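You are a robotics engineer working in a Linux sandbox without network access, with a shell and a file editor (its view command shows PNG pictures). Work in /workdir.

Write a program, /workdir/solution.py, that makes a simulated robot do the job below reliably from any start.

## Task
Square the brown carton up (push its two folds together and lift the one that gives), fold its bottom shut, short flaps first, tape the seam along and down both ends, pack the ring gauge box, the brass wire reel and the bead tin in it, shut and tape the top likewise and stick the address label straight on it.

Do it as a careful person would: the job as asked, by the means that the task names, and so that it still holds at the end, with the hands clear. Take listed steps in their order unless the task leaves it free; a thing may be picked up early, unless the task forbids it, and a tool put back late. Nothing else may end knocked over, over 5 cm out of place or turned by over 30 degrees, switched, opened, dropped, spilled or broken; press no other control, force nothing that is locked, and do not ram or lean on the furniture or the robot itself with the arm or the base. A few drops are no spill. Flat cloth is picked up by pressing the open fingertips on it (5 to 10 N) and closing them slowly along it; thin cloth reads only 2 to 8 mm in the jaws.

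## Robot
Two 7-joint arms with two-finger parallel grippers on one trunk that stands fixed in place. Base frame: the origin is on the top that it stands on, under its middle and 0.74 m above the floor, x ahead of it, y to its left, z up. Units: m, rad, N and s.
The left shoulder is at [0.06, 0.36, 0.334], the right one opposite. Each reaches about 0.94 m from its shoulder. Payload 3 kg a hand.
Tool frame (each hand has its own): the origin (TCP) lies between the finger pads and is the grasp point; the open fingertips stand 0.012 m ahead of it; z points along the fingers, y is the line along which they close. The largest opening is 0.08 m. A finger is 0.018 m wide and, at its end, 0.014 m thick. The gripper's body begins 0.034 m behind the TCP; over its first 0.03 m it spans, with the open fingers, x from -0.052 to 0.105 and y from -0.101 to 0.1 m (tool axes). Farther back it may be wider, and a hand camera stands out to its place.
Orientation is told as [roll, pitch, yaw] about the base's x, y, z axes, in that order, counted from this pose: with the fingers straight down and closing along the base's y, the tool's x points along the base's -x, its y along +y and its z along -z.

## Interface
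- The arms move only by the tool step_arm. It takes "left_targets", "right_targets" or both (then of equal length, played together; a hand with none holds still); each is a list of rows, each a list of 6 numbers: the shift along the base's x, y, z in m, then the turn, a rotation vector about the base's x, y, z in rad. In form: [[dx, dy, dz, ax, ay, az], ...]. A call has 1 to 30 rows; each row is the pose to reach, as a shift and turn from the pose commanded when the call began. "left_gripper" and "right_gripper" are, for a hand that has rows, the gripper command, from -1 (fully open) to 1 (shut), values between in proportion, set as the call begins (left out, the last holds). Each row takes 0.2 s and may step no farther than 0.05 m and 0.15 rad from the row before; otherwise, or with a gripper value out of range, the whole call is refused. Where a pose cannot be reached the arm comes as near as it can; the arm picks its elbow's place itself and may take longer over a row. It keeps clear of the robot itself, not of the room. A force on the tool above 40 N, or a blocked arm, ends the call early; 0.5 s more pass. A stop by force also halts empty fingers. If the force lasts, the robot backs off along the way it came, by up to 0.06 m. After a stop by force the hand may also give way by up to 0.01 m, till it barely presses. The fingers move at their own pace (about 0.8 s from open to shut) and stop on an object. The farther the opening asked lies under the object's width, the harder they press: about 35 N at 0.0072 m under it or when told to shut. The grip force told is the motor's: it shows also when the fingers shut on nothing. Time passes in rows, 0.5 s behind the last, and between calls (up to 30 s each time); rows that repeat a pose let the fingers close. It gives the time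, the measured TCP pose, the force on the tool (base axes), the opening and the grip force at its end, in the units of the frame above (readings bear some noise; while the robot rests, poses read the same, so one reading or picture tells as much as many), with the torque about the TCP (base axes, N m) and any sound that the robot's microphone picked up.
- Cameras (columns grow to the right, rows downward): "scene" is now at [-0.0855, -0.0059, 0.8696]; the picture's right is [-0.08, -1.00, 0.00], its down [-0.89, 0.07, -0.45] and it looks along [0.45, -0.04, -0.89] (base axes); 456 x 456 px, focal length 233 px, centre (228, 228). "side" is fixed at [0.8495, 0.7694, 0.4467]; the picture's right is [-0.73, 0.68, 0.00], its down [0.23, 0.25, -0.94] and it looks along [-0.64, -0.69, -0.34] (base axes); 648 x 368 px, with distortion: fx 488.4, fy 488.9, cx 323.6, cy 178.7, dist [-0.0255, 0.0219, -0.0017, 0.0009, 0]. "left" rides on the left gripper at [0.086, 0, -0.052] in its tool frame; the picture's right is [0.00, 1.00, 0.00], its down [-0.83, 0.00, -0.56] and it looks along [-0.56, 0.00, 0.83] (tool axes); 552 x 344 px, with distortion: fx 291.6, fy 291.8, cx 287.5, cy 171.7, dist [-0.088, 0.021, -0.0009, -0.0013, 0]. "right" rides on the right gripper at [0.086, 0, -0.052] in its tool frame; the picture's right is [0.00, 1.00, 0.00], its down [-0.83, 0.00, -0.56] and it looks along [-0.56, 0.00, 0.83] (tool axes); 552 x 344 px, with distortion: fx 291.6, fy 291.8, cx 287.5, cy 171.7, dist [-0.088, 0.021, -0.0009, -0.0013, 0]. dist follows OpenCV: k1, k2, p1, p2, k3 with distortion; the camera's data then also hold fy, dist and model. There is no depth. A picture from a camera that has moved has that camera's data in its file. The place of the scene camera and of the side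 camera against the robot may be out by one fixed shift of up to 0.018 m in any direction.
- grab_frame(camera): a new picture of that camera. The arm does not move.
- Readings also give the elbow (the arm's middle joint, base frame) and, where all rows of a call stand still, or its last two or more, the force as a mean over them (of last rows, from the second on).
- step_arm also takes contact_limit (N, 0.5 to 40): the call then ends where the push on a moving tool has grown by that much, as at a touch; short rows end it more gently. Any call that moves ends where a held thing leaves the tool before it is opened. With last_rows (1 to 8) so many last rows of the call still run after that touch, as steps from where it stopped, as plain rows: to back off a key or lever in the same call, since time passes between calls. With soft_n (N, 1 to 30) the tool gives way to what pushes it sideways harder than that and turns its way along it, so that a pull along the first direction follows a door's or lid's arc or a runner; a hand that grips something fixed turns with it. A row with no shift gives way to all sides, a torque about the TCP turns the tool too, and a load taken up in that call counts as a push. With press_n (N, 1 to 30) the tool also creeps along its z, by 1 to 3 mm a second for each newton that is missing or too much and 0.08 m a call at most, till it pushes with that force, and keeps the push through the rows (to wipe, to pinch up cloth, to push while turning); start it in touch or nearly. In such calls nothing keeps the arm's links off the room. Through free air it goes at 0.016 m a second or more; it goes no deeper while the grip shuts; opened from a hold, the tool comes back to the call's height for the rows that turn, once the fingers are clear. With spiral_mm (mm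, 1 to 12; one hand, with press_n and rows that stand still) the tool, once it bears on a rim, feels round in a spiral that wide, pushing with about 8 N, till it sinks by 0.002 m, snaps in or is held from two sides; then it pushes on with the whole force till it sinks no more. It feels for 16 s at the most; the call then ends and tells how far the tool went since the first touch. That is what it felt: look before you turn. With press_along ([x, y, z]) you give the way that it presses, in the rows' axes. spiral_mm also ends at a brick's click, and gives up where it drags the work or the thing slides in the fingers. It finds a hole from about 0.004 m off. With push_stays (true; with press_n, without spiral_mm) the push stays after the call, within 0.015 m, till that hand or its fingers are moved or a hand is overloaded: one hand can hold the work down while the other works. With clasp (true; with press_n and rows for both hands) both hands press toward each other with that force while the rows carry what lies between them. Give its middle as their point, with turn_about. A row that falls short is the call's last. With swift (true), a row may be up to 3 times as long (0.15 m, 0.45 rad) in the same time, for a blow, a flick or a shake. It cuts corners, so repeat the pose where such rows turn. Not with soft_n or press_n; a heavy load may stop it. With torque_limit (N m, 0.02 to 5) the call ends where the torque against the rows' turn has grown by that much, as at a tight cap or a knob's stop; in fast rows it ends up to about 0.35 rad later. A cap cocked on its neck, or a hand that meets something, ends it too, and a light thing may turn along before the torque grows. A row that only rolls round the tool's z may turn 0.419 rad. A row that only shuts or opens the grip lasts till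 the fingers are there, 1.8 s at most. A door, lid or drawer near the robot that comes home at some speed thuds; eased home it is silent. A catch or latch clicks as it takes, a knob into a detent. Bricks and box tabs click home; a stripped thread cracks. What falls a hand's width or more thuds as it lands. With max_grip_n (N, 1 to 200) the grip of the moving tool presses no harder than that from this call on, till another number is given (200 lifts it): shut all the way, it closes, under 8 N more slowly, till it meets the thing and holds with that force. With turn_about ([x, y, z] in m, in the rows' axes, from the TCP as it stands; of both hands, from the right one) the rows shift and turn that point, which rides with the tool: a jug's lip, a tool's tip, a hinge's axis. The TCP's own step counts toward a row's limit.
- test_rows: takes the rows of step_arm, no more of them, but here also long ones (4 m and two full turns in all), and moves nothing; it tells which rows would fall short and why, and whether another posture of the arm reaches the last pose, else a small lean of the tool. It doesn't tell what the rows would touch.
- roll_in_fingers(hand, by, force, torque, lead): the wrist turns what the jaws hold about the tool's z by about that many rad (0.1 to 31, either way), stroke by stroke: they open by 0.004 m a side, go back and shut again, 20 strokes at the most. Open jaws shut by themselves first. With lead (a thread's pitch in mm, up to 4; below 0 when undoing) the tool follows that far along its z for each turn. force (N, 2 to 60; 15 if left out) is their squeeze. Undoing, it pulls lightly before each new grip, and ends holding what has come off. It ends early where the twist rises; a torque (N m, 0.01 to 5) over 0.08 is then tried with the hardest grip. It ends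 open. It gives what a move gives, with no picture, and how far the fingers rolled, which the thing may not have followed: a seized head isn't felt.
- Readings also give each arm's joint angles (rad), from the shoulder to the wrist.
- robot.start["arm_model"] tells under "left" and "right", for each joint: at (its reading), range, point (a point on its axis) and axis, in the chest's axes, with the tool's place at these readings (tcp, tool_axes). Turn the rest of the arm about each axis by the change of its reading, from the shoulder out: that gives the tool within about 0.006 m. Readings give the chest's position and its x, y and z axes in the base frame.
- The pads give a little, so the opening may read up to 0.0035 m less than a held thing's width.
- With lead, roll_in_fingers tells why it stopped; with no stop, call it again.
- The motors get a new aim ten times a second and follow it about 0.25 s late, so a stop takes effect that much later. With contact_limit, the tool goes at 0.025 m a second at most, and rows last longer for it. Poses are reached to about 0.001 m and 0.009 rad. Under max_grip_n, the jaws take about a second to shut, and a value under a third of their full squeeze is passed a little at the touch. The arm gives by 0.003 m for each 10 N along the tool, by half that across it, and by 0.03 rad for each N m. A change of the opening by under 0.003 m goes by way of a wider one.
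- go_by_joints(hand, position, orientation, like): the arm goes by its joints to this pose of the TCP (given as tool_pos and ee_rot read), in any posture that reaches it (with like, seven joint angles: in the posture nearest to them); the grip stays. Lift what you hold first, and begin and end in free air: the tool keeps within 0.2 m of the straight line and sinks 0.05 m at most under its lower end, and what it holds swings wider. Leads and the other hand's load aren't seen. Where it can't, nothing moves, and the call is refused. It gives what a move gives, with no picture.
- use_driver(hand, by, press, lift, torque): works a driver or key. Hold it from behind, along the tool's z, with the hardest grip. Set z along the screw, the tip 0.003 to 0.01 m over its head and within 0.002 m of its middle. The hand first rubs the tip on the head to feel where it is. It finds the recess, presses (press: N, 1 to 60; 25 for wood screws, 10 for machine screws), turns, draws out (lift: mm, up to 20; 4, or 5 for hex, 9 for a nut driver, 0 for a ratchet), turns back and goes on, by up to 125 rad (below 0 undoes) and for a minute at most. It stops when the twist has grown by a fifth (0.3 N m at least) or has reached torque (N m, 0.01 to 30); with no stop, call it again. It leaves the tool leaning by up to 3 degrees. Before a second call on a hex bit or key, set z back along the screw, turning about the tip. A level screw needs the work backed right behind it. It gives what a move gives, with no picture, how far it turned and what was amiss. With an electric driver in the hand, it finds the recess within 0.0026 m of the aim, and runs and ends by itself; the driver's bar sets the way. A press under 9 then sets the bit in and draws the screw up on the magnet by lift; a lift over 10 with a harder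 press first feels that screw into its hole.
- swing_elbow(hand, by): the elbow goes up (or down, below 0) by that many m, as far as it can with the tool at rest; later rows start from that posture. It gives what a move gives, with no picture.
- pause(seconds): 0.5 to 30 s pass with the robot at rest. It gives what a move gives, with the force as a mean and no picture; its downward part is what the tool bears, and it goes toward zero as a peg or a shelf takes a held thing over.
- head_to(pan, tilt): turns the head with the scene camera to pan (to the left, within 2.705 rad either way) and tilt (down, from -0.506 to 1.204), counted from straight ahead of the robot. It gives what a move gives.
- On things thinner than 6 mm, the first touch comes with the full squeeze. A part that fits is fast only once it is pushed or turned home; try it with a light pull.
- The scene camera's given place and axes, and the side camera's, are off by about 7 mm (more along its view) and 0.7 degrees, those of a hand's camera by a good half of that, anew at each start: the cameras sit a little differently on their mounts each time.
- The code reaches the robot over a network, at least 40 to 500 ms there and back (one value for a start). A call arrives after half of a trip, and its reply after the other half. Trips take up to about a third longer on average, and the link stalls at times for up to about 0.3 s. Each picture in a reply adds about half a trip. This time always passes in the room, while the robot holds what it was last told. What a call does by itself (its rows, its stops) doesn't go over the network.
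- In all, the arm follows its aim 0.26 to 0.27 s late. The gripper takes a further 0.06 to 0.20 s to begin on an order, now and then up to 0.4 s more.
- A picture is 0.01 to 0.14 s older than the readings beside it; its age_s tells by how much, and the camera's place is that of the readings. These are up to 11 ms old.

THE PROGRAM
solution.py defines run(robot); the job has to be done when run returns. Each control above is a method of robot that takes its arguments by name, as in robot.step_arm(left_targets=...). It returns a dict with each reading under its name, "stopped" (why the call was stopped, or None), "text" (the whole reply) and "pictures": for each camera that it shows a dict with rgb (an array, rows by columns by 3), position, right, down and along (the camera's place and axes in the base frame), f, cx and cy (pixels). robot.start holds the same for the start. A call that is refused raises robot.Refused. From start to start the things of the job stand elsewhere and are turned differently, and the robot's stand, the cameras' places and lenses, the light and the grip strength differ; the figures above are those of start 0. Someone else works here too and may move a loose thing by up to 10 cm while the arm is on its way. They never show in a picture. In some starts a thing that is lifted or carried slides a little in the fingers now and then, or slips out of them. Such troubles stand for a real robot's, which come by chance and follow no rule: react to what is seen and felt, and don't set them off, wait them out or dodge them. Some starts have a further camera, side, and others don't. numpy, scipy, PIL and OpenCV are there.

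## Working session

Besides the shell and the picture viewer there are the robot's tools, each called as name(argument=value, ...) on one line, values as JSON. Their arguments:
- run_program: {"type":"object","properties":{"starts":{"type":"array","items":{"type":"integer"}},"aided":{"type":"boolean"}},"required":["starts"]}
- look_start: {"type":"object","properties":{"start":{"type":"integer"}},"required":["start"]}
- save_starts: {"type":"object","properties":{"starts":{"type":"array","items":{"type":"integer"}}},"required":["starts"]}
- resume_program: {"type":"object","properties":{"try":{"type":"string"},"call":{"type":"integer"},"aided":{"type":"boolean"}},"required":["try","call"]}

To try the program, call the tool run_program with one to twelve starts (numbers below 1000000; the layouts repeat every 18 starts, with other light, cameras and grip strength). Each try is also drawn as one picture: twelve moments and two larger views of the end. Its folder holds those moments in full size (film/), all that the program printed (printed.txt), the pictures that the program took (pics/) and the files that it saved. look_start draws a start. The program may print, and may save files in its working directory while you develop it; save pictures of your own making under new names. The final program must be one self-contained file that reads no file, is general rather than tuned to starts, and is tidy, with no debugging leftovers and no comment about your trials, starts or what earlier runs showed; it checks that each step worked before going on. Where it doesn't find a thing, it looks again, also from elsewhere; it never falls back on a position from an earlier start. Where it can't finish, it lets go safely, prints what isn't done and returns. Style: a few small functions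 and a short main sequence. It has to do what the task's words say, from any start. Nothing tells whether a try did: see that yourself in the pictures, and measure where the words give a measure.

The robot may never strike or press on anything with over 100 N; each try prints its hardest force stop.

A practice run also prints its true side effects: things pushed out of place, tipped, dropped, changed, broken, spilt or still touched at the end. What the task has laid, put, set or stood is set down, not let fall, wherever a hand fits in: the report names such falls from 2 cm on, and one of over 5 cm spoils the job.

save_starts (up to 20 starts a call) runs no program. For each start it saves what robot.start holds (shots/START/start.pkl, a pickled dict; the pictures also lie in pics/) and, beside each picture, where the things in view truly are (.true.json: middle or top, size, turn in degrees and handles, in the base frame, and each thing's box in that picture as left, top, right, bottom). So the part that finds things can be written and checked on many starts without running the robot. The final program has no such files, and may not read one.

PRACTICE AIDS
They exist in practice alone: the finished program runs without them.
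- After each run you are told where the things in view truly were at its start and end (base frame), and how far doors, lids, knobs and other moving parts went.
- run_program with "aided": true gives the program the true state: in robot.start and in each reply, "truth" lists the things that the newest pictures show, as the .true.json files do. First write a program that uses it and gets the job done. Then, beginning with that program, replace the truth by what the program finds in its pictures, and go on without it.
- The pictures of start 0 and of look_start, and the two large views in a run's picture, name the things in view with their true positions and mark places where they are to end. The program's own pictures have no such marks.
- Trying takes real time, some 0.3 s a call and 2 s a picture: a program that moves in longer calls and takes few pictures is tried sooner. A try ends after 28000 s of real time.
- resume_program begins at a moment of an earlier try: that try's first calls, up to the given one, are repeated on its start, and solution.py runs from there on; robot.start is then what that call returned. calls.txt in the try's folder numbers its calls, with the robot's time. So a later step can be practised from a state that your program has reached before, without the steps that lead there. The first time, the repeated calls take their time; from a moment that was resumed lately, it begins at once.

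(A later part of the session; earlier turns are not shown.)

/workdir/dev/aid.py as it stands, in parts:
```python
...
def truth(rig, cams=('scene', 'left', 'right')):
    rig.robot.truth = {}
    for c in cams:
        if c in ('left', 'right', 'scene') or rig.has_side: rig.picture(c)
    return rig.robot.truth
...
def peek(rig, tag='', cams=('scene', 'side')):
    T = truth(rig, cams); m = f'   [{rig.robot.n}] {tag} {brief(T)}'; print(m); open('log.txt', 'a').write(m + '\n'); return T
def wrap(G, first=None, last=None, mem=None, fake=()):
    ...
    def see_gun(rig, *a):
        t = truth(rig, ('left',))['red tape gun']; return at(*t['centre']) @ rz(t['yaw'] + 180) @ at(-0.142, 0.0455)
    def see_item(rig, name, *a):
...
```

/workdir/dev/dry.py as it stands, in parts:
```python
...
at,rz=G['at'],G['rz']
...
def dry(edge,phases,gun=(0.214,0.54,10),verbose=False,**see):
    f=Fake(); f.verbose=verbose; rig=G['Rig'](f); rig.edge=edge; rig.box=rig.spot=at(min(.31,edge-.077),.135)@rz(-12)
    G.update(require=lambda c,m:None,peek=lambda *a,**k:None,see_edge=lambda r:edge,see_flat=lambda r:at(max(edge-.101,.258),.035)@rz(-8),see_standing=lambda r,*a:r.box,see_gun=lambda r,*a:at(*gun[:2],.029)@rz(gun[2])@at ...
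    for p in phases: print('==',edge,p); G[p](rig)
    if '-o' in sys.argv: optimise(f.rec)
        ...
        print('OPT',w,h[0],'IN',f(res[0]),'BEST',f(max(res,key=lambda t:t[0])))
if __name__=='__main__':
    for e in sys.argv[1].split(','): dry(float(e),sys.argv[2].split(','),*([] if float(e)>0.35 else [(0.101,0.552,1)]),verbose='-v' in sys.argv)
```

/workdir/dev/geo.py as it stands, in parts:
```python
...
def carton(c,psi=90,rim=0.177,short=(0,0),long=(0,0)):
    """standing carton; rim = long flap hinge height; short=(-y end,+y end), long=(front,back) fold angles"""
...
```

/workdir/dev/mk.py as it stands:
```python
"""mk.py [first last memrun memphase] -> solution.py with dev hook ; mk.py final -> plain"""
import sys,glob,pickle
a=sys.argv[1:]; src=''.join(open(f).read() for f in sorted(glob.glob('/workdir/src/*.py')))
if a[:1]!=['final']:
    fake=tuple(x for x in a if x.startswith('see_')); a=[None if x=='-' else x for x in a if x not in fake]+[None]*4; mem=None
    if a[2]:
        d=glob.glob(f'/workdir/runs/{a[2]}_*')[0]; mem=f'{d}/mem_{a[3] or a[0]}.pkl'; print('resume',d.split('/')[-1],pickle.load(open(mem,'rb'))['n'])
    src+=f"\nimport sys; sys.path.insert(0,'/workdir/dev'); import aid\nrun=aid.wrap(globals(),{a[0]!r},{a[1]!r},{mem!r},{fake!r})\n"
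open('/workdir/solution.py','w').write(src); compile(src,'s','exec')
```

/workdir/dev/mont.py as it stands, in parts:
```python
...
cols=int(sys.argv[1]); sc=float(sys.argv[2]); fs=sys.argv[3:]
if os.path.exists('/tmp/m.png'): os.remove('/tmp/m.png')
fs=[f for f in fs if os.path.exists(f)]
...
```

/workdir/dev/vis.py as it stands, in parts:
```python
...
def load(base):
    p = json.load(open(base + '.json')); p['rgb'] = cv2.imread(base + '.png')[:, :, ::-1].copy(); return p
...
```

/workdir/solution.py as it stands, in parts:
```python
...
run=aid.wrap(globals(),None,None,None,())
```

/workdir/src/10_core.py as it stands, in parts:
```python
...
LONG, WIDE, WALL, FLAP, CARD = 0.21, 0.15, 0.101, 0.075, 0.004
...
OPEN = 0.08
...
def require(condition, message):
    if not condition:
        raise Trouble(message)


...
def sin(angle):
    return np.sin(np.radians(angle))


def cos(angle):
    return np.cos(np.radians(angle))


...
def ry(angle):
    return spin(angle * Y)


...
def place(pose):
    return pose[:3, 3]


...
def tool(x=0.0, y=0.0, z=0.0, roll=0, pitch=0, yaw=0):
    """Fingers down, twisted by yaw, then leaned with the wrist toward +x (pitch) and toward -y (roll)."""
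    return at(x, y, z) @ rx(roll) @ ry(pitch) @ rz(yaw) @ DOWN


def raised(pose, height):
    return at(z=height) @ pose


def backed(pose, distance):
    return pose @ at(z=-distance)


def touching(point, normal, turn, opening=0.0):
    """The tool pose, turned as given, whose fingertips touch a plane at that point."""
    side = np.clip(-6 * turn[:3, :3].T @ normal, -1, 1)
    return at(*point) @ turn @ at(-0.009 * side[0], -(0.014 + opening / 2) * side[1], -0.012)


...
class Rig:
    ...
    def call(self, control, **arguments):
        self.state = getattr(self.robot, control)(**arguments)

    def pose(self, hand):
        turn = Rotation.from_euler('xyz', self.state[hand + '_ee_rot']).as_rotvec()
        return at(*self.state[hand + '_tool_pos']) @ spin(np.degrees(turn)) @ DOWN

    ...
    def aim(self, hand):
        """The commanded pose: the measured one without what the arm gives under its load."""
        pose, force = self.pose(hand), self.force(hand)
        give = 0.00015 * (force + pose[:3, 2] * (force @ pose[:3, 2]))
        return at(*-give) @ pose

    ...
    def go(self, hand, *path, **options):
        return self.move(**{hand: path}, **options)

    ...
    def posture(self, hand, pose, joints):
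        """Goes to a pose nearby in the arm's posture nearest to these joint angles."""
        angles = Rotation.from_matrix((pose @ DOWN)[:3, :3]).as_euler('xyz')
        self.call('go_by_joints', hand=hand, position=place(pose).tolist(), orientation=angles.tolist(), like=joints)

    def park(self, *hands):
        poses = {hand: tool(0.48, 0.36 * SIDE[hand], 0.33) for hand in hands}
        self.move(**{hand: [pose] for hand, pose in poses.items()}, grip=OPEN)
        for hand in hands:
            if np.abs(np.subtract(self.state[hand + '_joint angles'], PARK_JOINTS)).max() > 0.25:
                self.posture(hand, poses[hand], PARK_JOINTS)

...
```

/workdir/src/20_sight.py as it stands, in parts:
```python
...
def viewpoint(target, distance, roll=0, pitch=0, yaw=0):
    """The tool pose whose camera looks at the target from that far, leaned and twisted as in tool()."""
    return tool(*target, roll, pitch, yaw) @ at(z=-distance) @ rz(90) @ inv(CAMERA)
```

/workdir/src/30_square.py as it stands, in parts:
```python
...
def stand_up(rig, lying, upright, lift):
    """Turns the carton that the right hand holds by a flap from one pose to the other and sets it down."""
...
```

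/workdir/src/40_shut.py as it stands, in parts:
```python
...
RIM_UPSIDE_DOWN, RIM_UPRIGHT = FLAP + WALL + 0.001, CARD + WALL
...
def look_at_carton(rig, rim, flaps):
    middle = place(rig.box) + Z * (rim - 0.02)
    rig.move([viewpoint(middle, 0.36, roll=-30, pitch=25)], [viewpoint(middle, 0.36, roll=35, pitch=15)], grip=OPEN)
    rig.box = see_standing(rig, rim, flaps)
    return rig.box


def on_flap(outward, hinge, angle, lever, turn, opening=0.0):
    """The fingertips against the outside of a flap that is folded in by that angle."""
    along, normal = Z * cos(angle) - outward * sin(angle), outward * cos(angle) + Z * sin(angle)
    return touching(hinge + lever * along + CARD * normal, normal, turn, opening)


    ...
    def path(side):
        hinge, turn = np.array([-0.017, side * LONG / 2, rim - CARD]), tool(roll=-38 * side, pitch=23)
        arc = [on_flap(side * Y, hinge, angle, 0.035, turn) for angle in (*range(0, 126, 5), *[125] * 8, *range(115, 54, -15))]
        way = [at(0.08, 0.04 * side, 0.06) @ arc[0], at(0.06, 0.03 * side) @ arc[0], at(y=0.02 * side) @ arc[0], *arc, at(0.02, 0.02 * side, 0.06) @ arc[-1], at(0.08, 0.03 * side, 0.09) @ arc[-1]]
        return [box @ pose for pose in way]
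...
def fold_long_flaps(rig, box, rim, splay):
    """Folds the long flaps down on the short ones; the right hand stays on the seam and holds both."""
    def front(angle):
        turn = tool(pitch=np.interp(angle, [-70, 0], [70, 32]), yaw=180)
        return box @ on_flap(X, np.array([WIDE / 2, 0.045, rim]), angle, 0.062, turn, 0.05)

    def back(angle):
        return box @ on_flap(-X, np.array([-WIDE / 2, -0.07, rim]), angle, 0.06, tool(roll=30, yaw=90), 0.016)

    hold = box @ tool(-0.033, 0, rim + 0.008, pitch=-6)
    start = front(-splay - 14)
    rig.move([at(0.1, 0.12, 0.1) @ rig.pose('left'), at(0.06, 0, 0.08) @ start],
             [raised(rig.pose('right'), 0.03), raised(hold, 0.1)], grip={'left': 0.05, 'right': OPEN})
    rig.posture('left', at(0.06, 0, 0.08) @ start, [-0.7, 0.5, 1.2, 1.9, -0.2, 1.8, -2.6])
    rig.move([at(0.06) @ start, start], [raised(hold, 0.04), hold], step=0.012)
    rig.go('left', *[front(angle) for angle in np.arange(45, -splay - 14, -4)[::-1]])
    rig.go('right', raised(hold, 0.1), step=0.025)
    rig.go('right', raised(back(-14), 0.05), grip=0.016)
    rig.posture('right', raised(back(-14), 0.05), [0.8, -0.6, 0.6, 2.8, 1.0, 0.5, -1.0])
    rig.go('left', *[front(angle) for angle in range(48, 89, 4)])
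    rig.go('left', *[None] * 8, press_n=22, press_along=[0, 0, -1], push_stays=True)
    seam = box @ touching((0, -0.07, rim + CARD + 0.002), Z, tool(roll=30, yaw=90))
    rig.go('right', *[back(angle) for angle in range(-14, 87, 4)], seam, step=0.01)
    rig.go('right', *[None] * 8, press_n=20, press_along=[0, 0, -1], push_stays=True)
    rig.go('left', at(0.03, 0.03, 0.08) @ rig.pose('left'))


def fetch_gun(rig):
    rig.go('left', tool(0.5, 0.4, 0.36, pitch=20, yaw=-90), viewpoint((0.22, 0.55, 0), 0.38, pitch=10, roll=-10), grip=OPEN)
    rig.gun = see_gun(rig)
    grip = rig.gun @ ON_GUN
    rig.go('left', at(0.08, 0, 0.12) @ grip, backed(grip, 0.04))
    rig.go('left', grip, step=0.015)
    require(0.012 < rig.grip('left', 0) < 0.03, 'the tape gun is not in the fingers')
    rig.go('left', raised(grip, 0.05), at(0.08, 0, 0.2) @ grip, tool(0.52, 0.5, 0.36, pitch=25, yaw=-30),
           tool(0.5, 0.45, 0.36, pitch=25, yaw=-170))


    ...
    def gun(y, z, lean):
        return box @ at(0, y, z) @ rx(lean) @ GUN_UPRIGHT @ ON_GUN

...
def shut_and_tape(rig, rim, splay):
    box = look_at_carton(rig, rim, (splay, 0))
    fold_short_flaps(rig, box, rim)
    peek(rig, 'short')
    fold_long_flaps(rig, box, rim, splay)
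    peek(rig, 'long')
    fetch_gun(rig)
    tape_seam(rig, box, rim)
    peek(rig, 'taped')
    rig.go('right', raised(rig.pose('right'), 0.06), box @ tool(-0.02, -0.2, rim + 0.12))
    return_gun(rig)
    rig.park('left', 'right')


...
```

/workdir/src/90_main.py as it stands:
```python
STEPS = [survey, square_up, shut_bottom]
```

```bash
cd /workdir; sed -n '/\[40\]/,$p' runs/029_start7/log.txt | grep -v pic | cut -c1-170; ls runs/029_start7/film | head -20; cat > dev/pk.py <<'E'
# pk.py cols scale files(.pkl/.png)... -> /tmp/m.png
import sys,cv2,numpy as np,os,pickle
def img(f): return pickle.load(open(f,'rb'))['pic']['rgb'][:,:,::-1].copy() if f.endswith('.pkl') else cv2.imread(f)
def mont(ims,names,cols,sc):
    ims=[cv2.resize(i,None,fx=sc,fy=sc,interpolation=cv2.INTER_CUBIC if sc>1 else cv2.INTER_AREA) for i in ims]
    H=max(i.shape[0] for i in ims);W=max(i.shape[1] for i in ims); o=np.zeros((H*((len(ims)+cols-1)//cols),W*cols,3),np.uint8)
    for k,i in enumerate(ims):
        cv2.putText(i,names[k],(3,14),0,0.45,(0,255,0),1); o[k//cols*H:k//cols*H+i.shape[0],k%cols*W:k%cols*W+i.shape[1]]=i
    cv2.imwrite('/tmp/m.png',o)
if __name__=='__main__':
    fs=[f for f in sys.argv[3:] if os.path.exists(f)]; mont([img(f) for f in fs],[os.path.basename(f)[:-4] for f in fs],int(sys.argv[1]),float(sys.argv[2]))
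E
python dev/pk.py 2 1 runs/029_start7/p036* runs/029_start7/p037* runs/029_start7/p043* runs/029_start7/p056*
```

```text
[40] st30 L p=[0.3059 0.2086 0.2017] F=[0.9 5.9 5.7] T=[0.1 -0.0 -0.0] o=0.0003 q=[0.2 -0.3 0.0 2.8 0.6 1.2 -0.6]  
[40] st30 R p=[0.2765 0.0705 0.2023] F=[-1.0 -6.5 4.6] T=[-0.1 0.0 0.0] o=0.0002 q=[0.5 -0.0 0.5 2.6 1.4 0.6 -0.1]  
[41] st25 L p=[0.3919 0.2346 0.3001] F=[-0.6 -0.9 0.4] T=[-0.0 0.0 -0.0] o=0.0003 q=[0.1 -0.2 -0.0 2.4 0.5 1.5 -0.5]  
[41] st25 R p=[0.344 0.0108 0.3004] F=[0.1 -0.6 -0.1] T=[0.0 -0.0 -0.0] o=0.0002 q=[0.3 -0.3 0.4 2.5 1.1 1.0 0.1]  
   [43] short backb=-1 backW=93 frontb=-1 frontt=0 leftb=61 leftt=0 leftW=87 rightb=62 rightt=-0 rightW=87 ([0.384, 0.113, 0.127], 77.0, 90) ([0.309, 0.13, 0.171], 77.0)
[44] st30 L p=[0.4857 0.184 0.3314] F=[-0.5 0.9 0.4] T=[-0.0 0.0 0.0] o=0.0495 q=[0.2 0.1 0.1 1.9 0.1 1.8 -2.6]  
[44] st30 R p=[0.2871 0.1241 0.2911] F=[-0.1 0.3 0.0] T=[0.0 0.0 0.0] o=0.0796 q=[0.2 -0.1 0.9 2.3 0.1 0.8 1.3]  
[45] st4 L p=[0.4856 0.1569 0.3197] F=[-0.7 0.1 -0.8] T=[-0.0 0.0 -0.0] o=0.0495 q=[0.2 0.2 0.2 1.8 0.1 1.8 -3.0]  
[45] st4 R p=[0.2781 0.1423 0.2858] F=[0.3 0.5 -0.5] T=[-0.0 -0.0 0.0] o=0.0796 q=[0.3 0.1 0.9 2.1 -0.2 1.0 1.5]  
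[46] go0 L p=[0.4853 0.1569 0.3195] F=[-0.1 -0.2 -1.1] T=[0.0 0.0 0.0] o=0.0495 q=[-0.6 0.5 1.2 1.8 -0.2 1.8 -2.7]  
[47] st13 L p=[0.4258 0.1568 0.24] F=[-0.5 0.0 -0.7] T=[0.0 0.0 0.0] o=0.0495 q=[-0.7 0.4 1.3 2.1 -0.1 1.6 -2.7]  
[47] st13 R p=[0.2782 0.143 0.1857] F=[0.3 -0.2 3.6] T=[-0.0 0.1 -0.0] o=0.0793 q=[0.3 0.3 0.9 2.2 -0.5 0.8 1.7]  
[48] st15 L p=[0.3669 0.1694 0.2303] F=[2.4 1.3 6.0] T=[0.2 0.0 -0.0] o=0.0499 q=[-1.3 0.3 1.8 2.4 -0.1 1.4 -2.7]  
[49] st5 R p=[0.278 0.142 0.2755] F=[-0.7 0.0 0.6] T=[0.0 0.0 0.0] o=0.0796 q=[0.2 0.1 1.0 2.2 -0.2 0.9 1.5]  right hand out of reach approached as far as the arm can: ro
[50] st17 R p=[0.1812 0.0799 0.2921] F=[-0.4 0.1 -0.2] T=[-0.0 0.0 0.0] o=0.0165 q=[0.9 -0.4 0.5 2.8 0.6 0.3 -0.5]  
[51] go0 R p=[0.18 0.0795 0.2913] F=[0.0 0.6 -0.1] T=[0.0 -0.0 0.0] o=0.0165 q=[0.7 -0.5 0.7 2.7 0.9 0.4 -0.7]  
[52] st11 L p=[0.3324 0.1768 0.2003] F=[0.7 0.6 7.1] T=[0.0 -0.0 -0.0] o=0.05 q=[-1.4 0.4 1.9 2.6 -0.2 1.3 -2.6]  
[53] st8 L p=[0.3339 0.1766 0.1931] F=[-0.3 4.2 25.4] T=[0.1 -0.0 -0.0] o=0.05 q=[-1.4 0.4 1.9 2.6 -0.1 1.2 -2.7]  
[54] st30 R p=[0.1832 0.0789 0.266] F=[-0.2 -2.3 11.0] T=[-0.1 -0.2 -0.0] o=0.017 q=[0.7 -0.4 0.8 2.8 0.9 0.2 -0.7] stopped in row 6 (right hand): passed its limit at 50 
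   [56] final backb=2 backt=1 backW=93 frontb=89 frontt=2 leftb=90 leftW=87 rightb=90 rightt=-0 rightW=87 ([0.364, 0.118, 0.126], 78.0, 90) ([0.289, 0.134, 0.171], 78.0)
00_0s.png
01_11s.png
02_22s.png
03_35s.png
04_50s.png
05_65s.png
06_99s.png
07_109s.png
08_123s.png
09_138s.png
10_157s.png
11_159s.png
```

View /tmp/m.png

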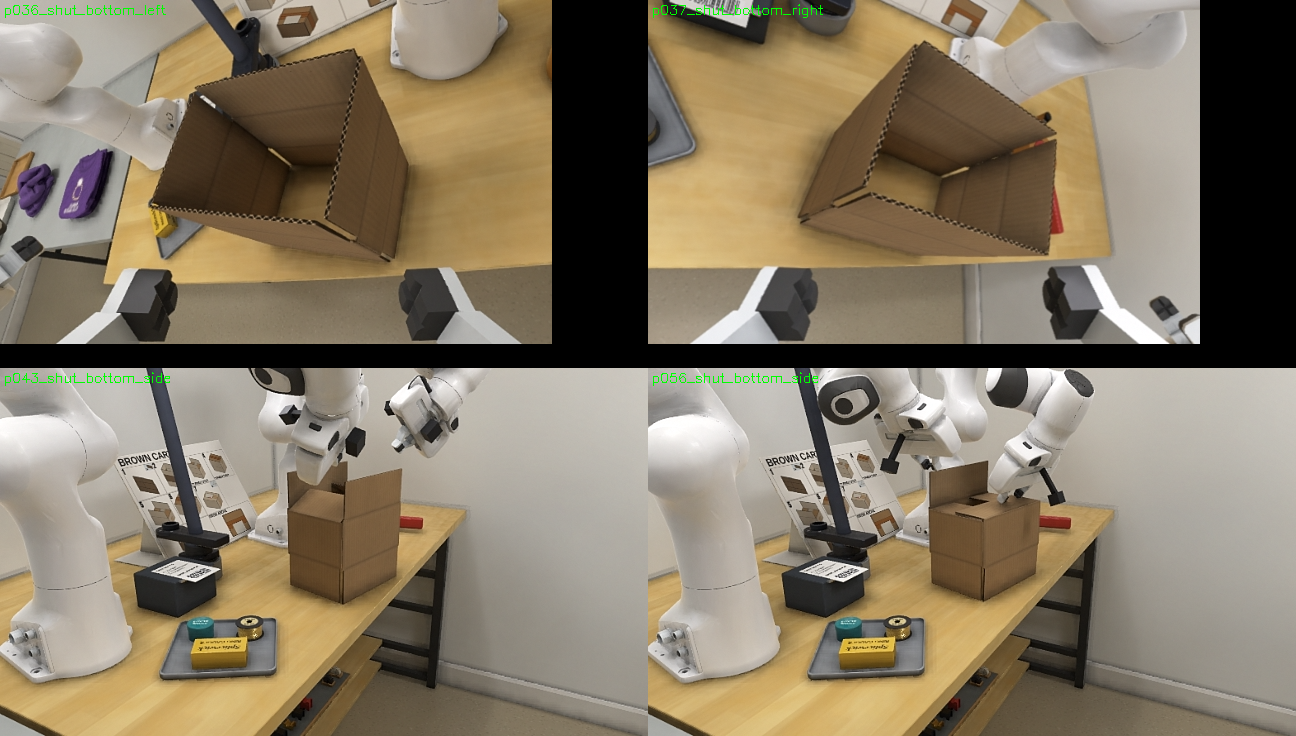

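```bash
cd /workdir; grep '\[49\]' runs/029_start7/log.txt | cut -c110-400; python - <<'E'
s=open('src/40_shut.py').read()
s=s.replace("""        turn = tool(pitch=np.interp(angle, [-70, 0], [70, 32]), yaw=180)
        return box @ on_flap(X, np.array([WIDE / 2, 0.045, rim]), angle, 0.062, turn, 0.05)
""","""        pitch = np.interp(angle, [-70, 0], [70, 32])
        rolled = 0.009 * np.clip(6 * cos(angle + pitch), -1, 1)
        return box @ on_flap(X, np.array([WIDE / 2, 0.045, rim]), angle, 0.055 + rolled, tool(pitch=pitch, yaw=180), 0.05)
""")
s=s.replace("back(-14)","back(-22)").replace("range(-14, 87, 4)","range(-22, 87, 4)")
s=s.replace("    rig.go('right', raised(hold, 0.1), step=0.025)\n","    peek(rig, '45')\n    rig.go('right', raised(hold, 0.09), step=0.025)\n").replace("    seam = box","    peek(rig, '90')\n    seam = box")
open('src/40_shut.py','w').write(s)
s=open('dev/aid.py').read().replace("l[:160]","l.replace('hand out of reach, approached as far as the arm can','OOR')[:200]")
open('dev/aid.py','w').write(s)
E
python dev/mk.py shut_bottom - 029
```

```text
 right hand out of reach approached as far as the arm can: row 5 (row 5: the arm would meet the other arm; short by 0.009 m and 0.0 rad)
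resume 029_start7 34
```

```bash
cd /workdir; python - <<'E'
s=open('src/40_shut.py').read()
s=s.replace("rig.go('right', raised(hold, 0.09), step=0.025)","rig.go('right', raised(hold, 0.04), box @ tool(-0.035, -0.07, rim + 0.1, pitch=-6), step=0.025)")
open('src/40_shut.py','w').write(s)
E
python dev/mk.py shut_bottom - 029
```

```text
resume 029_start7 34
```

resume_program(try="029_start7", call=34, aided=true)

```text
start 7: the program ran to its end; ended at 182 s after 34 calls; force stops 0; side effects: kit carton back bottom is still touched; kit carton front bottom is still touched; picture: runs/030_start7/film.png
truly, at the start (base frame, m): brown carton middle [0.254, 0.135, 0.002], turned 90.0 degrees; ring gauge box middle [0.279, -0.278, 0.019], turned -148.0 degrees; brown carton inside top [0.299, 0.135, 0.079], turned 90.0 degrees; brass wire reel middle [0.27, -0.184, 0.017], turned -148.0 degrees; bead tin middle [0.197, -0.229, 0.018], turned -148.0 degrees; address label middle [0.08, -0.13, 0.075], turned 90.0 degrees; brown carton front bottom flap middle [0.343, 0.135, 0.002], turned to 0.0 degrees (shut 90.0, open 0.0); brown carton left bottom flap middle [0.339, 0.105, 0.008], turned to 0.0 degrees (shut 90.0, open 0.0); brown carton back bottom flap middle [0.343, 0.285, 0.011], turned to 0.0 degrees (shut 90.0, open 0.0); brown carton left wall middle [0.254, 0.105, 0.008], turned to 2.0 degrees (shut 90.0, open 0.0)
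truly, at the end (base frame, m): brown carton middle [0.382, 0.112, 0.126], turned 79.0 degrees; ring gauge box middle [0.279, -0.278, 0.019], turned -148.0 degrees; brown carton inside top [0.307, 0.127, 0.171], turned 79.0 degrees; brass wire reel middle [0.27, -0.184, 0.017], turned -148.0 degrees; bead tin middle [0.197, -0.229, 0.018], turned -148.0 degrees; address label middle [0.08, -0.13, 0.075], turned 90.0 degrees; brown carton left bottom flap middle [0.296, 0.062, 0.173], turned to 90.0 degrees (shut 90.0, open 0.0); brown carton front bottom flap middle [0.344, 0.119, 0.177], turned to 90.3 degrees (shut 90.0, open 0.0); brown carton back bottom flap middle [0.27, 0.14, 0.177], turned to 90.3 degrees (shut 90.0, open 0.0); brown carton left wall middle [0.287, 0.025, 0.126], turned to 87.4 degrees (shut 90.0, open 0.0); brown carton back wall middle [0.232, 0.148, 0.126], turned to 92.6 degrees (shut 90.0, open 0.0); brown carton right bottom flap middle [0.319, 0.198, 0.173], turned to 90.0 degrees (shut 90.0, open 0.0); brown carton left top flap middle [0.287, 0.025, 0.041], turned to 0.0 degrees (shut 90.0, open 0.0); brown carton front top flap middle [0.379, 0.113, 0.038], turned to 4.0 degrees (shut 90.0, open 0.0); brown carton right wall middle [0.327, 0.235, 0.126], turned to 87.4 degrees (shut 90.0, open 0.0); brown carton back top flap middle [0.232, 0.148, 0.038], turned to -0.0 degrees (shut 90.0, open 0.0)
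truly, parts that move: brown carton front bottom flap turns from 90 (shut) to 0 (open) degrees: 0 at the start, -2.7 to 90.3 on the way, 90.3 at the end; brown carton left bottom flap turns from 90 (shut) to 0 (open) degrees: 0 at the start, 0 to 92.3 on the way, 90 at the end; brown carton back bottom flap turns from 90 (shut) to 0 (open) degrees: 0 at the start, -0.4 to 90.3 on the way, 90.3 at the end; brown carton left wall turns from 90 (shut) to 0 (open) degrees: 2 at the start, 2 to 132.8 on the way, 87.4 at the end; brown carton back wall turns from 90 (shut) to 0 (open) degrees: 178 at the start, 47.2 to 178 on the way, 92.6 at the end; brown carton back top flap turns from 90 (shut) to 0 (open) degrees: 0 at the start, 0 to 4.4 on the way, -0 at the end; brown carton left top flap turns from 90 (shut) to 0 (open) degrees: 0 at the start, 0 to 0 on the way, 0 at the end; brown carton front top flap turns from 90 (shut) to 0 (open) degrees: 0 at the start, 0 to 4 on the way, 4 at the end
== shut_bottom at call 34
   [39] standing backb=0 backW=94 frontb=0 frontt=0 leftb=0 leftt=0 leftW=86 rightb=-0 rightt=-0 rightW=86 ([0.384, 0.114, 0.127], 78.0, 90) ([0.309, 0.13, 0.171], 78.0)
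   [43] short backb=0 backW=92 frontb=0 frontt=0 leftb=60 leftt=0 leftW=88 rightb=62 rightt=-0 rightW=88 ([0.384, 0.113, 0.127], 77.0, 90) ([0.309, 0.13, 0.171], 77.0)
   [50] 45 backb=0 backt=4 backW=92 frontb=38 frontt=0 leftb=92 leftW=88 rightb=93 rightt=-0 rightW=88 ([0.377, 0.112, 0.126], 79.0, 90) ([0.302, 0.127, 0.171], 79.0)
   [57] 90 backb=-0 backt=2 backW=93 frontb=90 frontt=2 leftb=90 leftW=87 rightb=90 rightt=-0 rightW=87 ([0.379, 0.113, 0.126], 79.0, 90) ([0.303, 0.128, 0.171], 79.0)
   [63] long backb=90 backt=0 backW=93 frontb=90 frontt=4 leftb=90 leftt=0 leftW=87 rightb=90 rightW=87 ([0.381, 0.112, 0.126], 79.0, 90) ([0.306, 0.127, 0.171], 79.0)
FAILED at call 66: KeyError('red tape gun') see_gun:54 <- fetch_gun:385 <- shut_and_tape:459 <- shut_bottom:468 <- run:69
   [68] final backb=90 backt=-0 backW=93 frontb=90 frontt=4 leftb=90 leftt=0 leftW=87 rightb=90 rightW=87 ([0.382, 0.112, 0.126], 79.0, 90) ([0.307, 0.127, 0.171], 79.0)
```

```bash
cd /workdir; sed -n '/\[47\]/,$p' runs/030_start7/log.txt | grep -v -E "pic|^   " | cut -c1-200; python dev/pk.py 2 1 runs/030_start7/p066* runs/030_start7/p068*
```

```text
[47] st13 L p=[0.4266 0.1564 0.2421] F=[-0.7 0.3 -0.4] T=[-0.0 0.0 0.0] o=0.0496 q=[-0.8 0.4 1.3 2.1 -0.1 1.6 -2.7]  
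[47] st13 R p=[0.2775 0.1424 0.1861] F=[0.1 -0.2 3.3] T=[0.1 0.0 -0.0] o=0.0795 q=[0.3 0.3 0.9 2.2 -0.5 0.8 1.7]  
[48] st15 L p=[0.3653 0.1683 0.2326] F=[2.8 -1.5 5.8] T=[-0.1 0.1 0.1] o=0.0497 q=[-1.4 0.3 1.9 2.4 -0.1 1.4 -2.7]  
[51] st6 R p=[0.2622 0.0747 0.2781] F=[-0.4 -0.4 -0.7] T=[0.0 0.0 -0.0] o=0.0796 q=[0.2 -0.2 0.9 2.4 0.1 0.9 1.3]  
[52] st17 R p=[0.173 0.0782 0.2855] F=[0.7 -0.1 -0.6] T=[0.0 -0.0 0.0] o=0.0166 q=[1.0 -0.4 0.4 2.8 0.6 0.2 -0.4]  
[53] go0 R p=[0.1726 0.0792 0.2868] F=[-0.5 -0.1 -0.3] T=[-0.0 0.0 0.0] o=0.0166 q=[0.7 -0.5 0.8 2.7 0.9 0.3 -0.7]  
[54] st11 L p=[0.3468 0.1736 0.1998] F=[1.0 -2.2 7.7] T=[-0.1 -0.0 -0.0] o=0.0494 q=[-1.3 0.3 1.8 2.5 -0.1 1.3 -2.7]  
[55] st8 L p=[0.3481 0.1734 0.1934] F=[-0.2 0.8 20.3] T=[-0.1 -0.0 -0.0] o=0.0494 q=[-1.3 0.3 1.8 2.5 -0.1 1.2 -2.7]  
[58] st30 R p=[0.2555 0.0765 0.2099] F=[-5.1 -1.1 3.1] T=[-0.0 0.0 -0.1] o=0.0158 q=[0.7 -0.1 0.6 2.6 1.1 0.1 -1.2]  
[59] st6 R p=[0.297 0.0682 0.1982] F=[-2.3 0.9 2.6] T=[-0.0 0.1 0.0] o=0.017 q=[0.7 -0.0 0.5 2.6 1.2 0.1 -1.3]  
[60] st8 R p=[0.2976 0.0681 0.193] F=[-3.6 -0.1 21.8] T=[-0.0 0.1 -0.0] o=0.0169 q=[0.7 0.0 0.5 2.6 1.2 0.1 -1.4]  
[61] st3 L p=[0.3785 0.2045 0.2721] F=[-0.8 0.3 -0.4] T=[0.0 0.0 0.0] o=0.0494 q=[-1.5 0.5 2.0 2.4 -0.2 1.5 -2.7]  
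[64] st26 L p=[0.3736 0.5315 0.3024] F=[0.0 0.8 -0.9] T=[-0.0 0.0 -0.0] o=0.0794 q=[-2.4 0.3 2.1 2.3 -0.3 1.7 -0.7]  
[65] st5 L p=[0.3117 0.5978 0.2731] F=[-0.8 -0.6 0.4] T=[0.0 0.0 -0.0] o=0.0794 q=[-2.4 0.2 1.9 2.3 -0.4 1.7 -0.4]  
```

View /tmp/m.png

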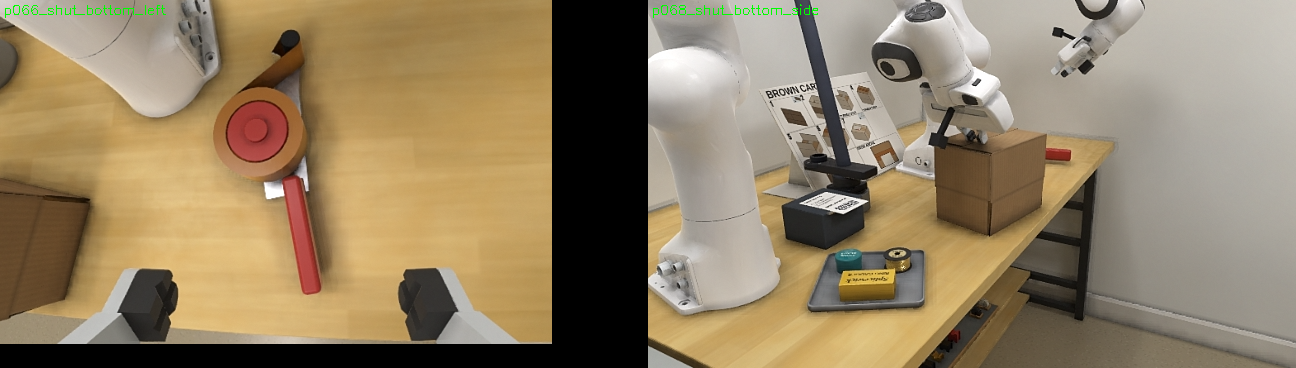

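```bash
cd /workdir
python - <<'E'
import cv2,sys,pickle,numpy as np
sys.path.insert(0,'dev'); from pk import mont
ims=[];ns=[]
for s,h in ((0,'left'),(3,'right'),(5,'left'),(9,'right'),(11,'left'),(13,'right')):
    p=pickle.load(open(f'shots/{s}/start.pkl','rb'))['pictures'][h]; print(s,h,p['rgb'].shape,p['f'],p['cx'],p['cy'],p.get('dist'))
    i=p['rgb'][:,:,::-1]; H,W=i.shape[:2]; ims.append(i[H-120:,W//2-200:W//2+210].copy()); ns.append(f'{s}{h}')
mont(ims,ns,2,1.8)
print({(pickle.load(open(f'shots/{s}/start.pkl','rb'))['pictures']['left']['rgb'].shape,pickle.load(open(f'shots/{s}/start.pkl','rb'))['pictures']['left']['f']) for s in range(18)})
E
```

```text
0 left (344, 552, 3) 291.6 287.5 171.7 [-0.088   0.021  -0.0009 -0.0013  0.    ]
3 right (344, 552, 3) 291.6 287.5 171.7 [-0.088   0.021  -0.0009 -0.0013  0.    ]
5 left (344, 552, 3) 291.6 287.5 171.7 [-0.088   0.021  -0.0009 -0.0013  0.    ]
9 right (344, 552, 3) 291.6 287.5 171.7 [-0.088   0.021  -0.0009 -0.0013  0.    ]
11 left (344, 552, 3) 291.6 287.5 171.7 [-0.088   0.021  -0.0009 -0.0013  0.    ]
13 right (344, 552, 3) 291.6 287.5 171.7 [-0.088   0.021  -0.0009 -0.0013  0.    ]
{((344, 552, 3), 291.6)}
```

View /tmp/m.png

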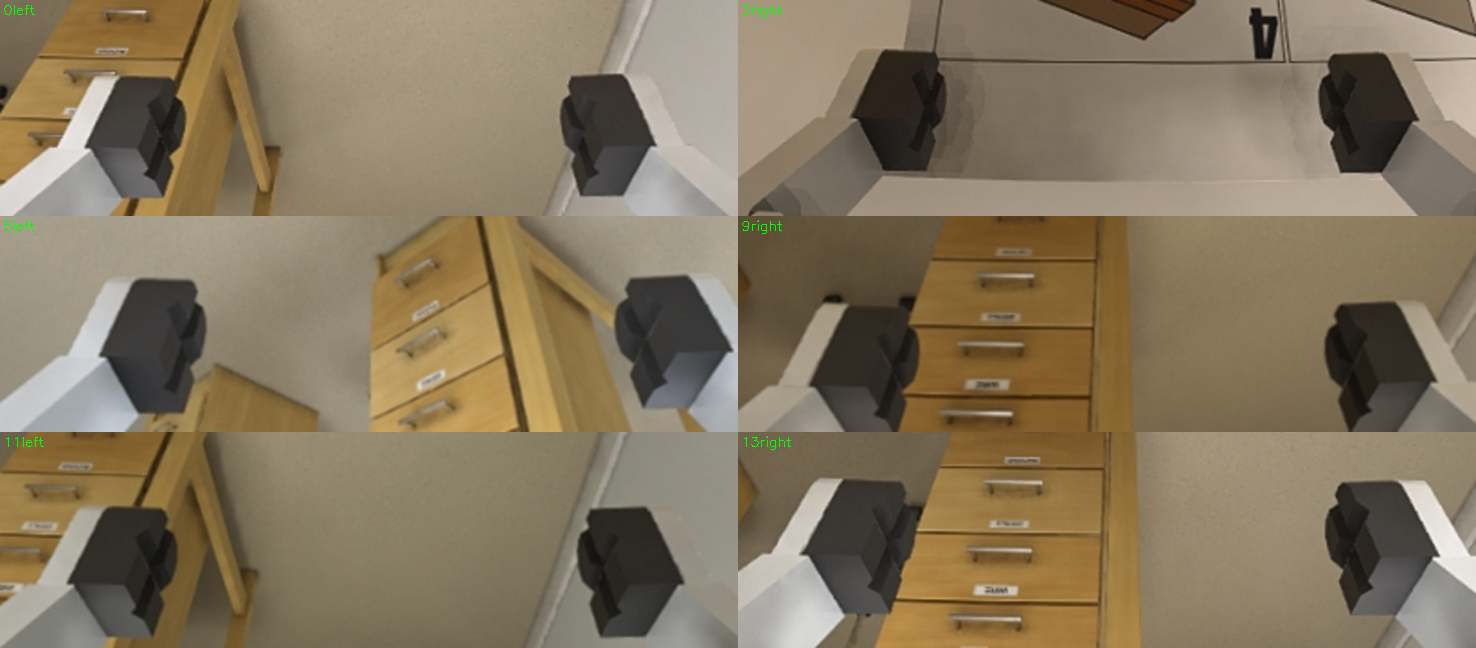

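```bash
cd /workdir; python - <<'E'
s=open('dev/aid.py').read()
s=s.replace("t = truth(rig, ('left',))['red tape gun']; return at(*t['centre']) @ rz(t['yaw'] + 180) @ at(-0.142, 0.0455)","t = truth(rig, ('left',)).get('red tape gun', {'centre': [0.214, 0.54, 0.029], 'yaw': -170}); return at(*t['centre']) @ rz(t['yaw'] + 180) @ at(-0.142, 0.0435)")
open('dev/aid.py','w').write(s)
s=open('src/40_shut.py').read()
s=s.replace("""    rig.go('left', tool(0.5, 0.4, 0.36, pitch=20, yaw=-90), viewpoint((0.22, 0.55, 0), 0.38, pitch=10, roll=-10), grip=OPEN)
""","""    rig.go('left', tool(0.5, 0.4, 0.36, pitch=20, yaw=-90), grip=OPEN)
    rig.park('left')
    rig.go('left', viewpoint((0.22, 0.55, 0), 0.38, pitch=10, roll=-10))
""")
s=s.replace("    peek(rig, '45')\n","").replace("    peek(rig, '90')\n","").replace("    peek(rig, 'short')\n","").replace("    peek(rig, 'long')\n","")
open('src/40_shut.py','w').write(s)
E
cat > src/50_turn.py <<'E'
# ---------------------------------------------------------------- turning over

def lay_down(rig, box):
    """Clasps the upside-down carton by its ends and lays it on its back wall; gives its frame as it lies."""
    def hands(frame, half_span):
        return [frame @ at(0.058, side * half_span, 0.126) @ ry(110) @ tool(roll=-20 * side, yaw=-90 * side) for side in (1, -1)]

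    def move(frames, half_span, **options):
        return rig.move(*zip(*[hands(frame, half_span) for frame in frames]), **options)

    lying = rig.spot @ at(rig.lying_x, 0, WIDE / 2 + CARD) @ ry(-90) @ at(z=-0.126)
    ahead = box @ at(0.1, 0, 0.04)
    move([box @ at(0.12, 0, 0.14)], 0.17, grip=0.04)
    rig.posture('left', hands(ahead, 0.15)[0], [-0.5, 1.3, 0.7, 1.6, 0.2, 2.3, -0.7])
    rig.posture('right', hands(ahead, 0.15)[1], [0.5, 1.3, 0.0, 1.2, 1.1, 2.5, -0.8])
    move([box @ at(0.06), box], 0.135, step=0.02)
    move([box], 0.126)
    rig.move([None] * 8, [None], clasp=True, press_n=10)
    half_span = np.linalg.norm(place(rig.aim('left')) - place(rig.aim('right'))) / 2
    turning = [rig.spot @ at(rig.lying_x + 0.03, 0, 0.15) @ ry(-angle) @ at(z=-0.126) for angle in (10, 30, 50, 70, 90)]
    move([raised(box, 0.02), *turning, raised(lying, 0.009)], half_span, clasp=True, press_n=10, step=0.02, swing=5)
    move([raised(lying, 0.001)], half_span, step=0.002)
    move([lying], 0.14)
    move([at(0.08, 0, 0.11) @ lying], 0.16)
    return lying


def raise_up(rig, lying):
    """Takes the lying carton by its upper long flap and stands it on its bottom; the right hand keeps its hold."""
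    grip = lying @ at(WIDE / 2 + CARD / 2, -0.05, 0.006) @ ry(90) @ rz(-10) @ tool(pitch=90, yaw=90)
    rig.go('right', raised(backed(grip, 0.05), 0.08), grip=0.03)
    rig.posture('right', raised(backed(grip, 0.05), 0.04), [0.5, 1.0, 0.1, 1.2, 0.9, 2.1, -0.85])
    rig.go('right', backed(grip, 0.04), grip, step=0.015)
    require(rig.grip('right', 0) > 0.0003, 'the upper flap is not in the fingers')
    upright = rig.spot @ at(z=RIM_UPSIDE_DOWN + CARD) @ ry(180)
    stand_up(rig, lying, upright, lambda turned: np.interp(turned, [0, 25, 60, 90], [0.18, 0.255, 0.255, 0.2]))


def splay_front_flap(rig, box):
    """Bends the front flap far out, so that a hand fits into the carton."""
    def inside(angle):
        pitch = np.interp(angle, [-120, -60, 0], [35, 10, 5])
        along, normal = Z * cos(angle) - X * sin(angle), -X * cos(angle) - Z * sin(angle)
        return box @ touching(np.array([WIDE / 2, 0.045, RIM_UPRIGHT]) + 0.058 * along, normal, tool(pitch=pitch, yaw=180), 0.04)

    rig.go('right', *[None] * 8, press_n=15, press_along=[0, 0, -1], push_stays=True)
    rig.go('left', at(0.08, 0.08, 0.12) @ inside(10), raised(inside(10), 0.05), grip=0.04)
    rig.go('left', *[inside(angle) for angle in range(10, -129, -6)], step=0.012)
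    peek(rig, 'splayed')
    rig.call('pause', seconds=8)
    rig.go('left', *[inside(angle) for angle in range(-120, -49, 10)], at(0.04, 0.04, 0.1) @ inside(-50))


def turn_over(rig):
    box = look_at_carton(rig, RIM_UPSIDE_DOWN, (90, 90))
    rig.park('left', 'right')
    rig.lying_x = min(0.27, rig.edge - 0.05) - rig.spot[0, 3]
    lying = lay_down(rig, box)
    peek(rig, 'lying')
    rig.park('left')
    raise_up(rig, lying)
    peek(rig, 'up')
    rig.box = rig.spot
    splay_front_flap(rig, rig.box)
    rig.grip('right', 0.03)
    rig.go('right', backed(rig.pose('right'), 0.06))
    rig.park('left', 'right')


E
echo "STEPS = [survey, square_up, shut_bottom, turn_over]" > src/90_main.py
python dev/dry.py 0.41,0.31 turn_over -o;  python dev/mk.py shut_bottom shut_bottom 029
```

```text
== 0.41 turn_over
OPT lay_down:486 l IN m=0.11 s=-0.001 l7-table a=0.216 l7-box [-0.1 1.0 0.2 1.2 0.5 2.7 -0.8] BEST m=0.18 s=-0.001 l7-table a=0.122 l5-hand [0.6 1.4 -0.9 1.1 0.6 2.9 -1.9]
OPT lay_down:487 r IN m=0.32 s=-0.001 l7-table a=0.216 l7-box [0.0 0.7 0.2 1.8 1.1 2.2 -0.8] BEST m=0.32 s=-0.001 l7-table a=0.216 l7-box [0.0 0.7 0.2 1.8 1.1 2.2 -0.8]
OPT raise_up:504 r IN m=0.28 s=0.091 cam-l5b a=0.065 l7-l6 [0.6 0.7 -0.2 1.6 1.1 2.1 -0.9] BEST m=0.28 s=0.091 cam-l5b a=0.065 l7-l6 [0.6 0.7 -0.2 1.6 1.1 2.1 -0.9]
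== 0.31 turn_over
OPT lay_down:486 l IN m=0.08 s=-0.001 l7-table a=0.216 l7-box [-0.1 0.8 0.2 1.6 0.4 2.6 -1.0] BEST m=0.17 s=-0.001 l7-table a=0.095 l5-hand [0.9 1.3 -0.9 1.5 0.4 2.8 -2.1]
OPT lay_down:487 r IN m=0.27 s=-0.001 l7-table a=0.216 l7-box [0.1 0.5 0.2 2.1 1.0 2.1 -0.9] BEST m=0.27 s=-0.001 l7-table a=0.216 l7-box [0.1 0.5 0.2 2.1 1.0 2.1 -0.9]
OPT raise_up:504 r IN m=0.20 s=0.073 l6-pole a=0.066 l7-hand [0.6 0.7 -0.2 1.7 1.1 2.1 -1.0] BEST m=0.22 s=0.051 l6-pole a=0.066 l7-hand [0.2 0.8 0.4 1.7 0.8 1.9 -0.9]
resume 029_start7 34
```

resume_program(try="029_start7", call=34, aided=true)

```text
start 7: the program ran to its end; ended at 204 s after 35 calls; force stops 0; side effects: kit carton back bottom is still touched; kit carton front bottom is still touched; kit gun is still touched; picture: runs/031_start7/film.png
truly, at the start (base frame, m): brown carton middle [0.254, 0.135, 0.002], turned 90.0 degrees; ring gauge box middle [0.279, -0.278, 0.019], turned -148.0 degrees; brown carton inside top [0.299, 0.135, 0.079], turned 90.0 degrees; brass wire reel middle [0.27, -0.184, 0.017], turned -148.0 degrees; bead tin middle [0.197, -0.229, 0.018], turned -148.0 degrees; address label middle [0.08, -0.13, 0.075], turned 90.0 degrees; brown carton front bottom flap middle [0.343, 0.135, 0.002], turned to 0.0 degrees (shut 90.0, open 0.0); brown carton left bottom flap middle [0.339, 0.105, 0.008], turned to 0.0 degrees (shut 90.0, open 0.0); brown carton back bottom flap middle [0.343, 0.285, 0.011], turned to 0.0 degrees (shut 90.0, open 0.0); brown carton left wall middle [0.254, 0.105, 0.008], turned to 2.0 degrees (shut 90.0, open 0.0)
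truly, at the end (base frame, m): brown carton middle [0.38, 0.106, 0.126], turned 79.0 degrees; ring gauge box middle [0.279, -0.278, 0.019], turned -148.0 degrees; brown carton inside top [0.305, 0.12, 0.171], turned 79.0 degrees; brass wire reel middle [0.27, -0.184, 0.017], turned -148.0 degrees; bead tin middle [0.197, -0.229, 0.018], turned -148.0 degrees; address label middle [0.08, -0.13, 0.075], turned 90.0 degrees; brown carton left bottom flap middle [0.294, 0.055, 0.173], turned to 90.0 degrees (shut 90.0, open 0.0); brown carton front bottom flap middle [0.343, 0.113, 0.177], turned to 90.3 degrees (shut 90.0, open 0.0); brown carton back bottom flap middle [0.268, 0.133, 0.177], turned to 90.3 degrees (shut 90.0, open 0.0); brown carton left wall middle [0.285, 0.018, 0.126], turned to 87.4 degrees (shut 90.0, open 0.0); red tape gun middle [0.36, 0.373, 0.341], turned -140.0 degrees; brown carton back wall middle [0.231, 0.141, 0.126], turned to 92.6 degrees (shut 90.0, open 0.0); brown carton right bottom flap middle [0.317, 0.191, 0.173], turned to 90.0 degrees (shut 90.0, open 0.0); brown carton left top flap middle [0.285, 0.018, 0.041], turned to 0.0 degrees (shut 90.0, open 0.0); brown carton right wall middle [0.325, 0.228, 0.126], turned to 87.4 degrees (shut 90.0, open 0.0); brown carton front top flap middle [0.378, 0.106, 0.038], turned to 3.4 degrees (shut 90.0, open 0.0)
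truly, parts that move: brown carton front bottom flap turns from 90 (shut) to 0 (open) degrees: 0 at the start, 0 to 90.3 on the way, 90.3 at the end; brown carton left bottom flap turns from 90 (shut) to 0 (open) degrees: 0 at the start, 0 to 92.2 on the way, 90 at the end; brown carton back bottom flap turns from 90 (shut) to 0 (open) degrees: 0 at the start, -0.4 to 90.3 on the way, 90.3 at the end; brown carton left wall turns from 90 (shut) to 0 (open) degrees: 2 at the start, 2 to 88.6 on the way, 87.4 at the end; brown carton right bottom flap turns from 90 (shut) to 0 (open) degrees: -0 at the start, -0 to 93.3 on the way, 90 at the end; brown carton right wall turns from 90 (shut) to 0 (open) degrees: 85.8 at the start, 85.8 to 88.6 on the way, 87.4 at the end; brown carton right top flap turns from 90 (shut) to 0 (open) degrees: -0 at the start, -0 to -0 on the way, -0 at the end; brown carton back wall turns from 90 (shut) to 0 (open) degrees: 94.2 at the start, 91.4 to 94.2 on the way, 92.6 at the end
== shut_bottom at call 34
   [39] standing backb=0 backW=94 frontb=0 frontt=0 leftb=0 leftt=0 leftW=86 rightb=-0 rightt=-0 rightW=86 ([0.384, 0.114, 0.127], 78.0, 90) ([0.309, 0.13, 0.171], 78.0)
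FAILED at call 66: Refused('it found no way there; nothing moved') _answer:53 <- call:67 <- f:8 <- call:122 <- posture:194
   [68] final backb=90 backW=93 frontb=90 frontt=3 leftb=90 leftt=0 leftW=87 rightb=90 rightW=87 ([0.38, 0.106, 0.126], 79.0, 90) ([0.305, 0.12, 0.171], 79.0)
```

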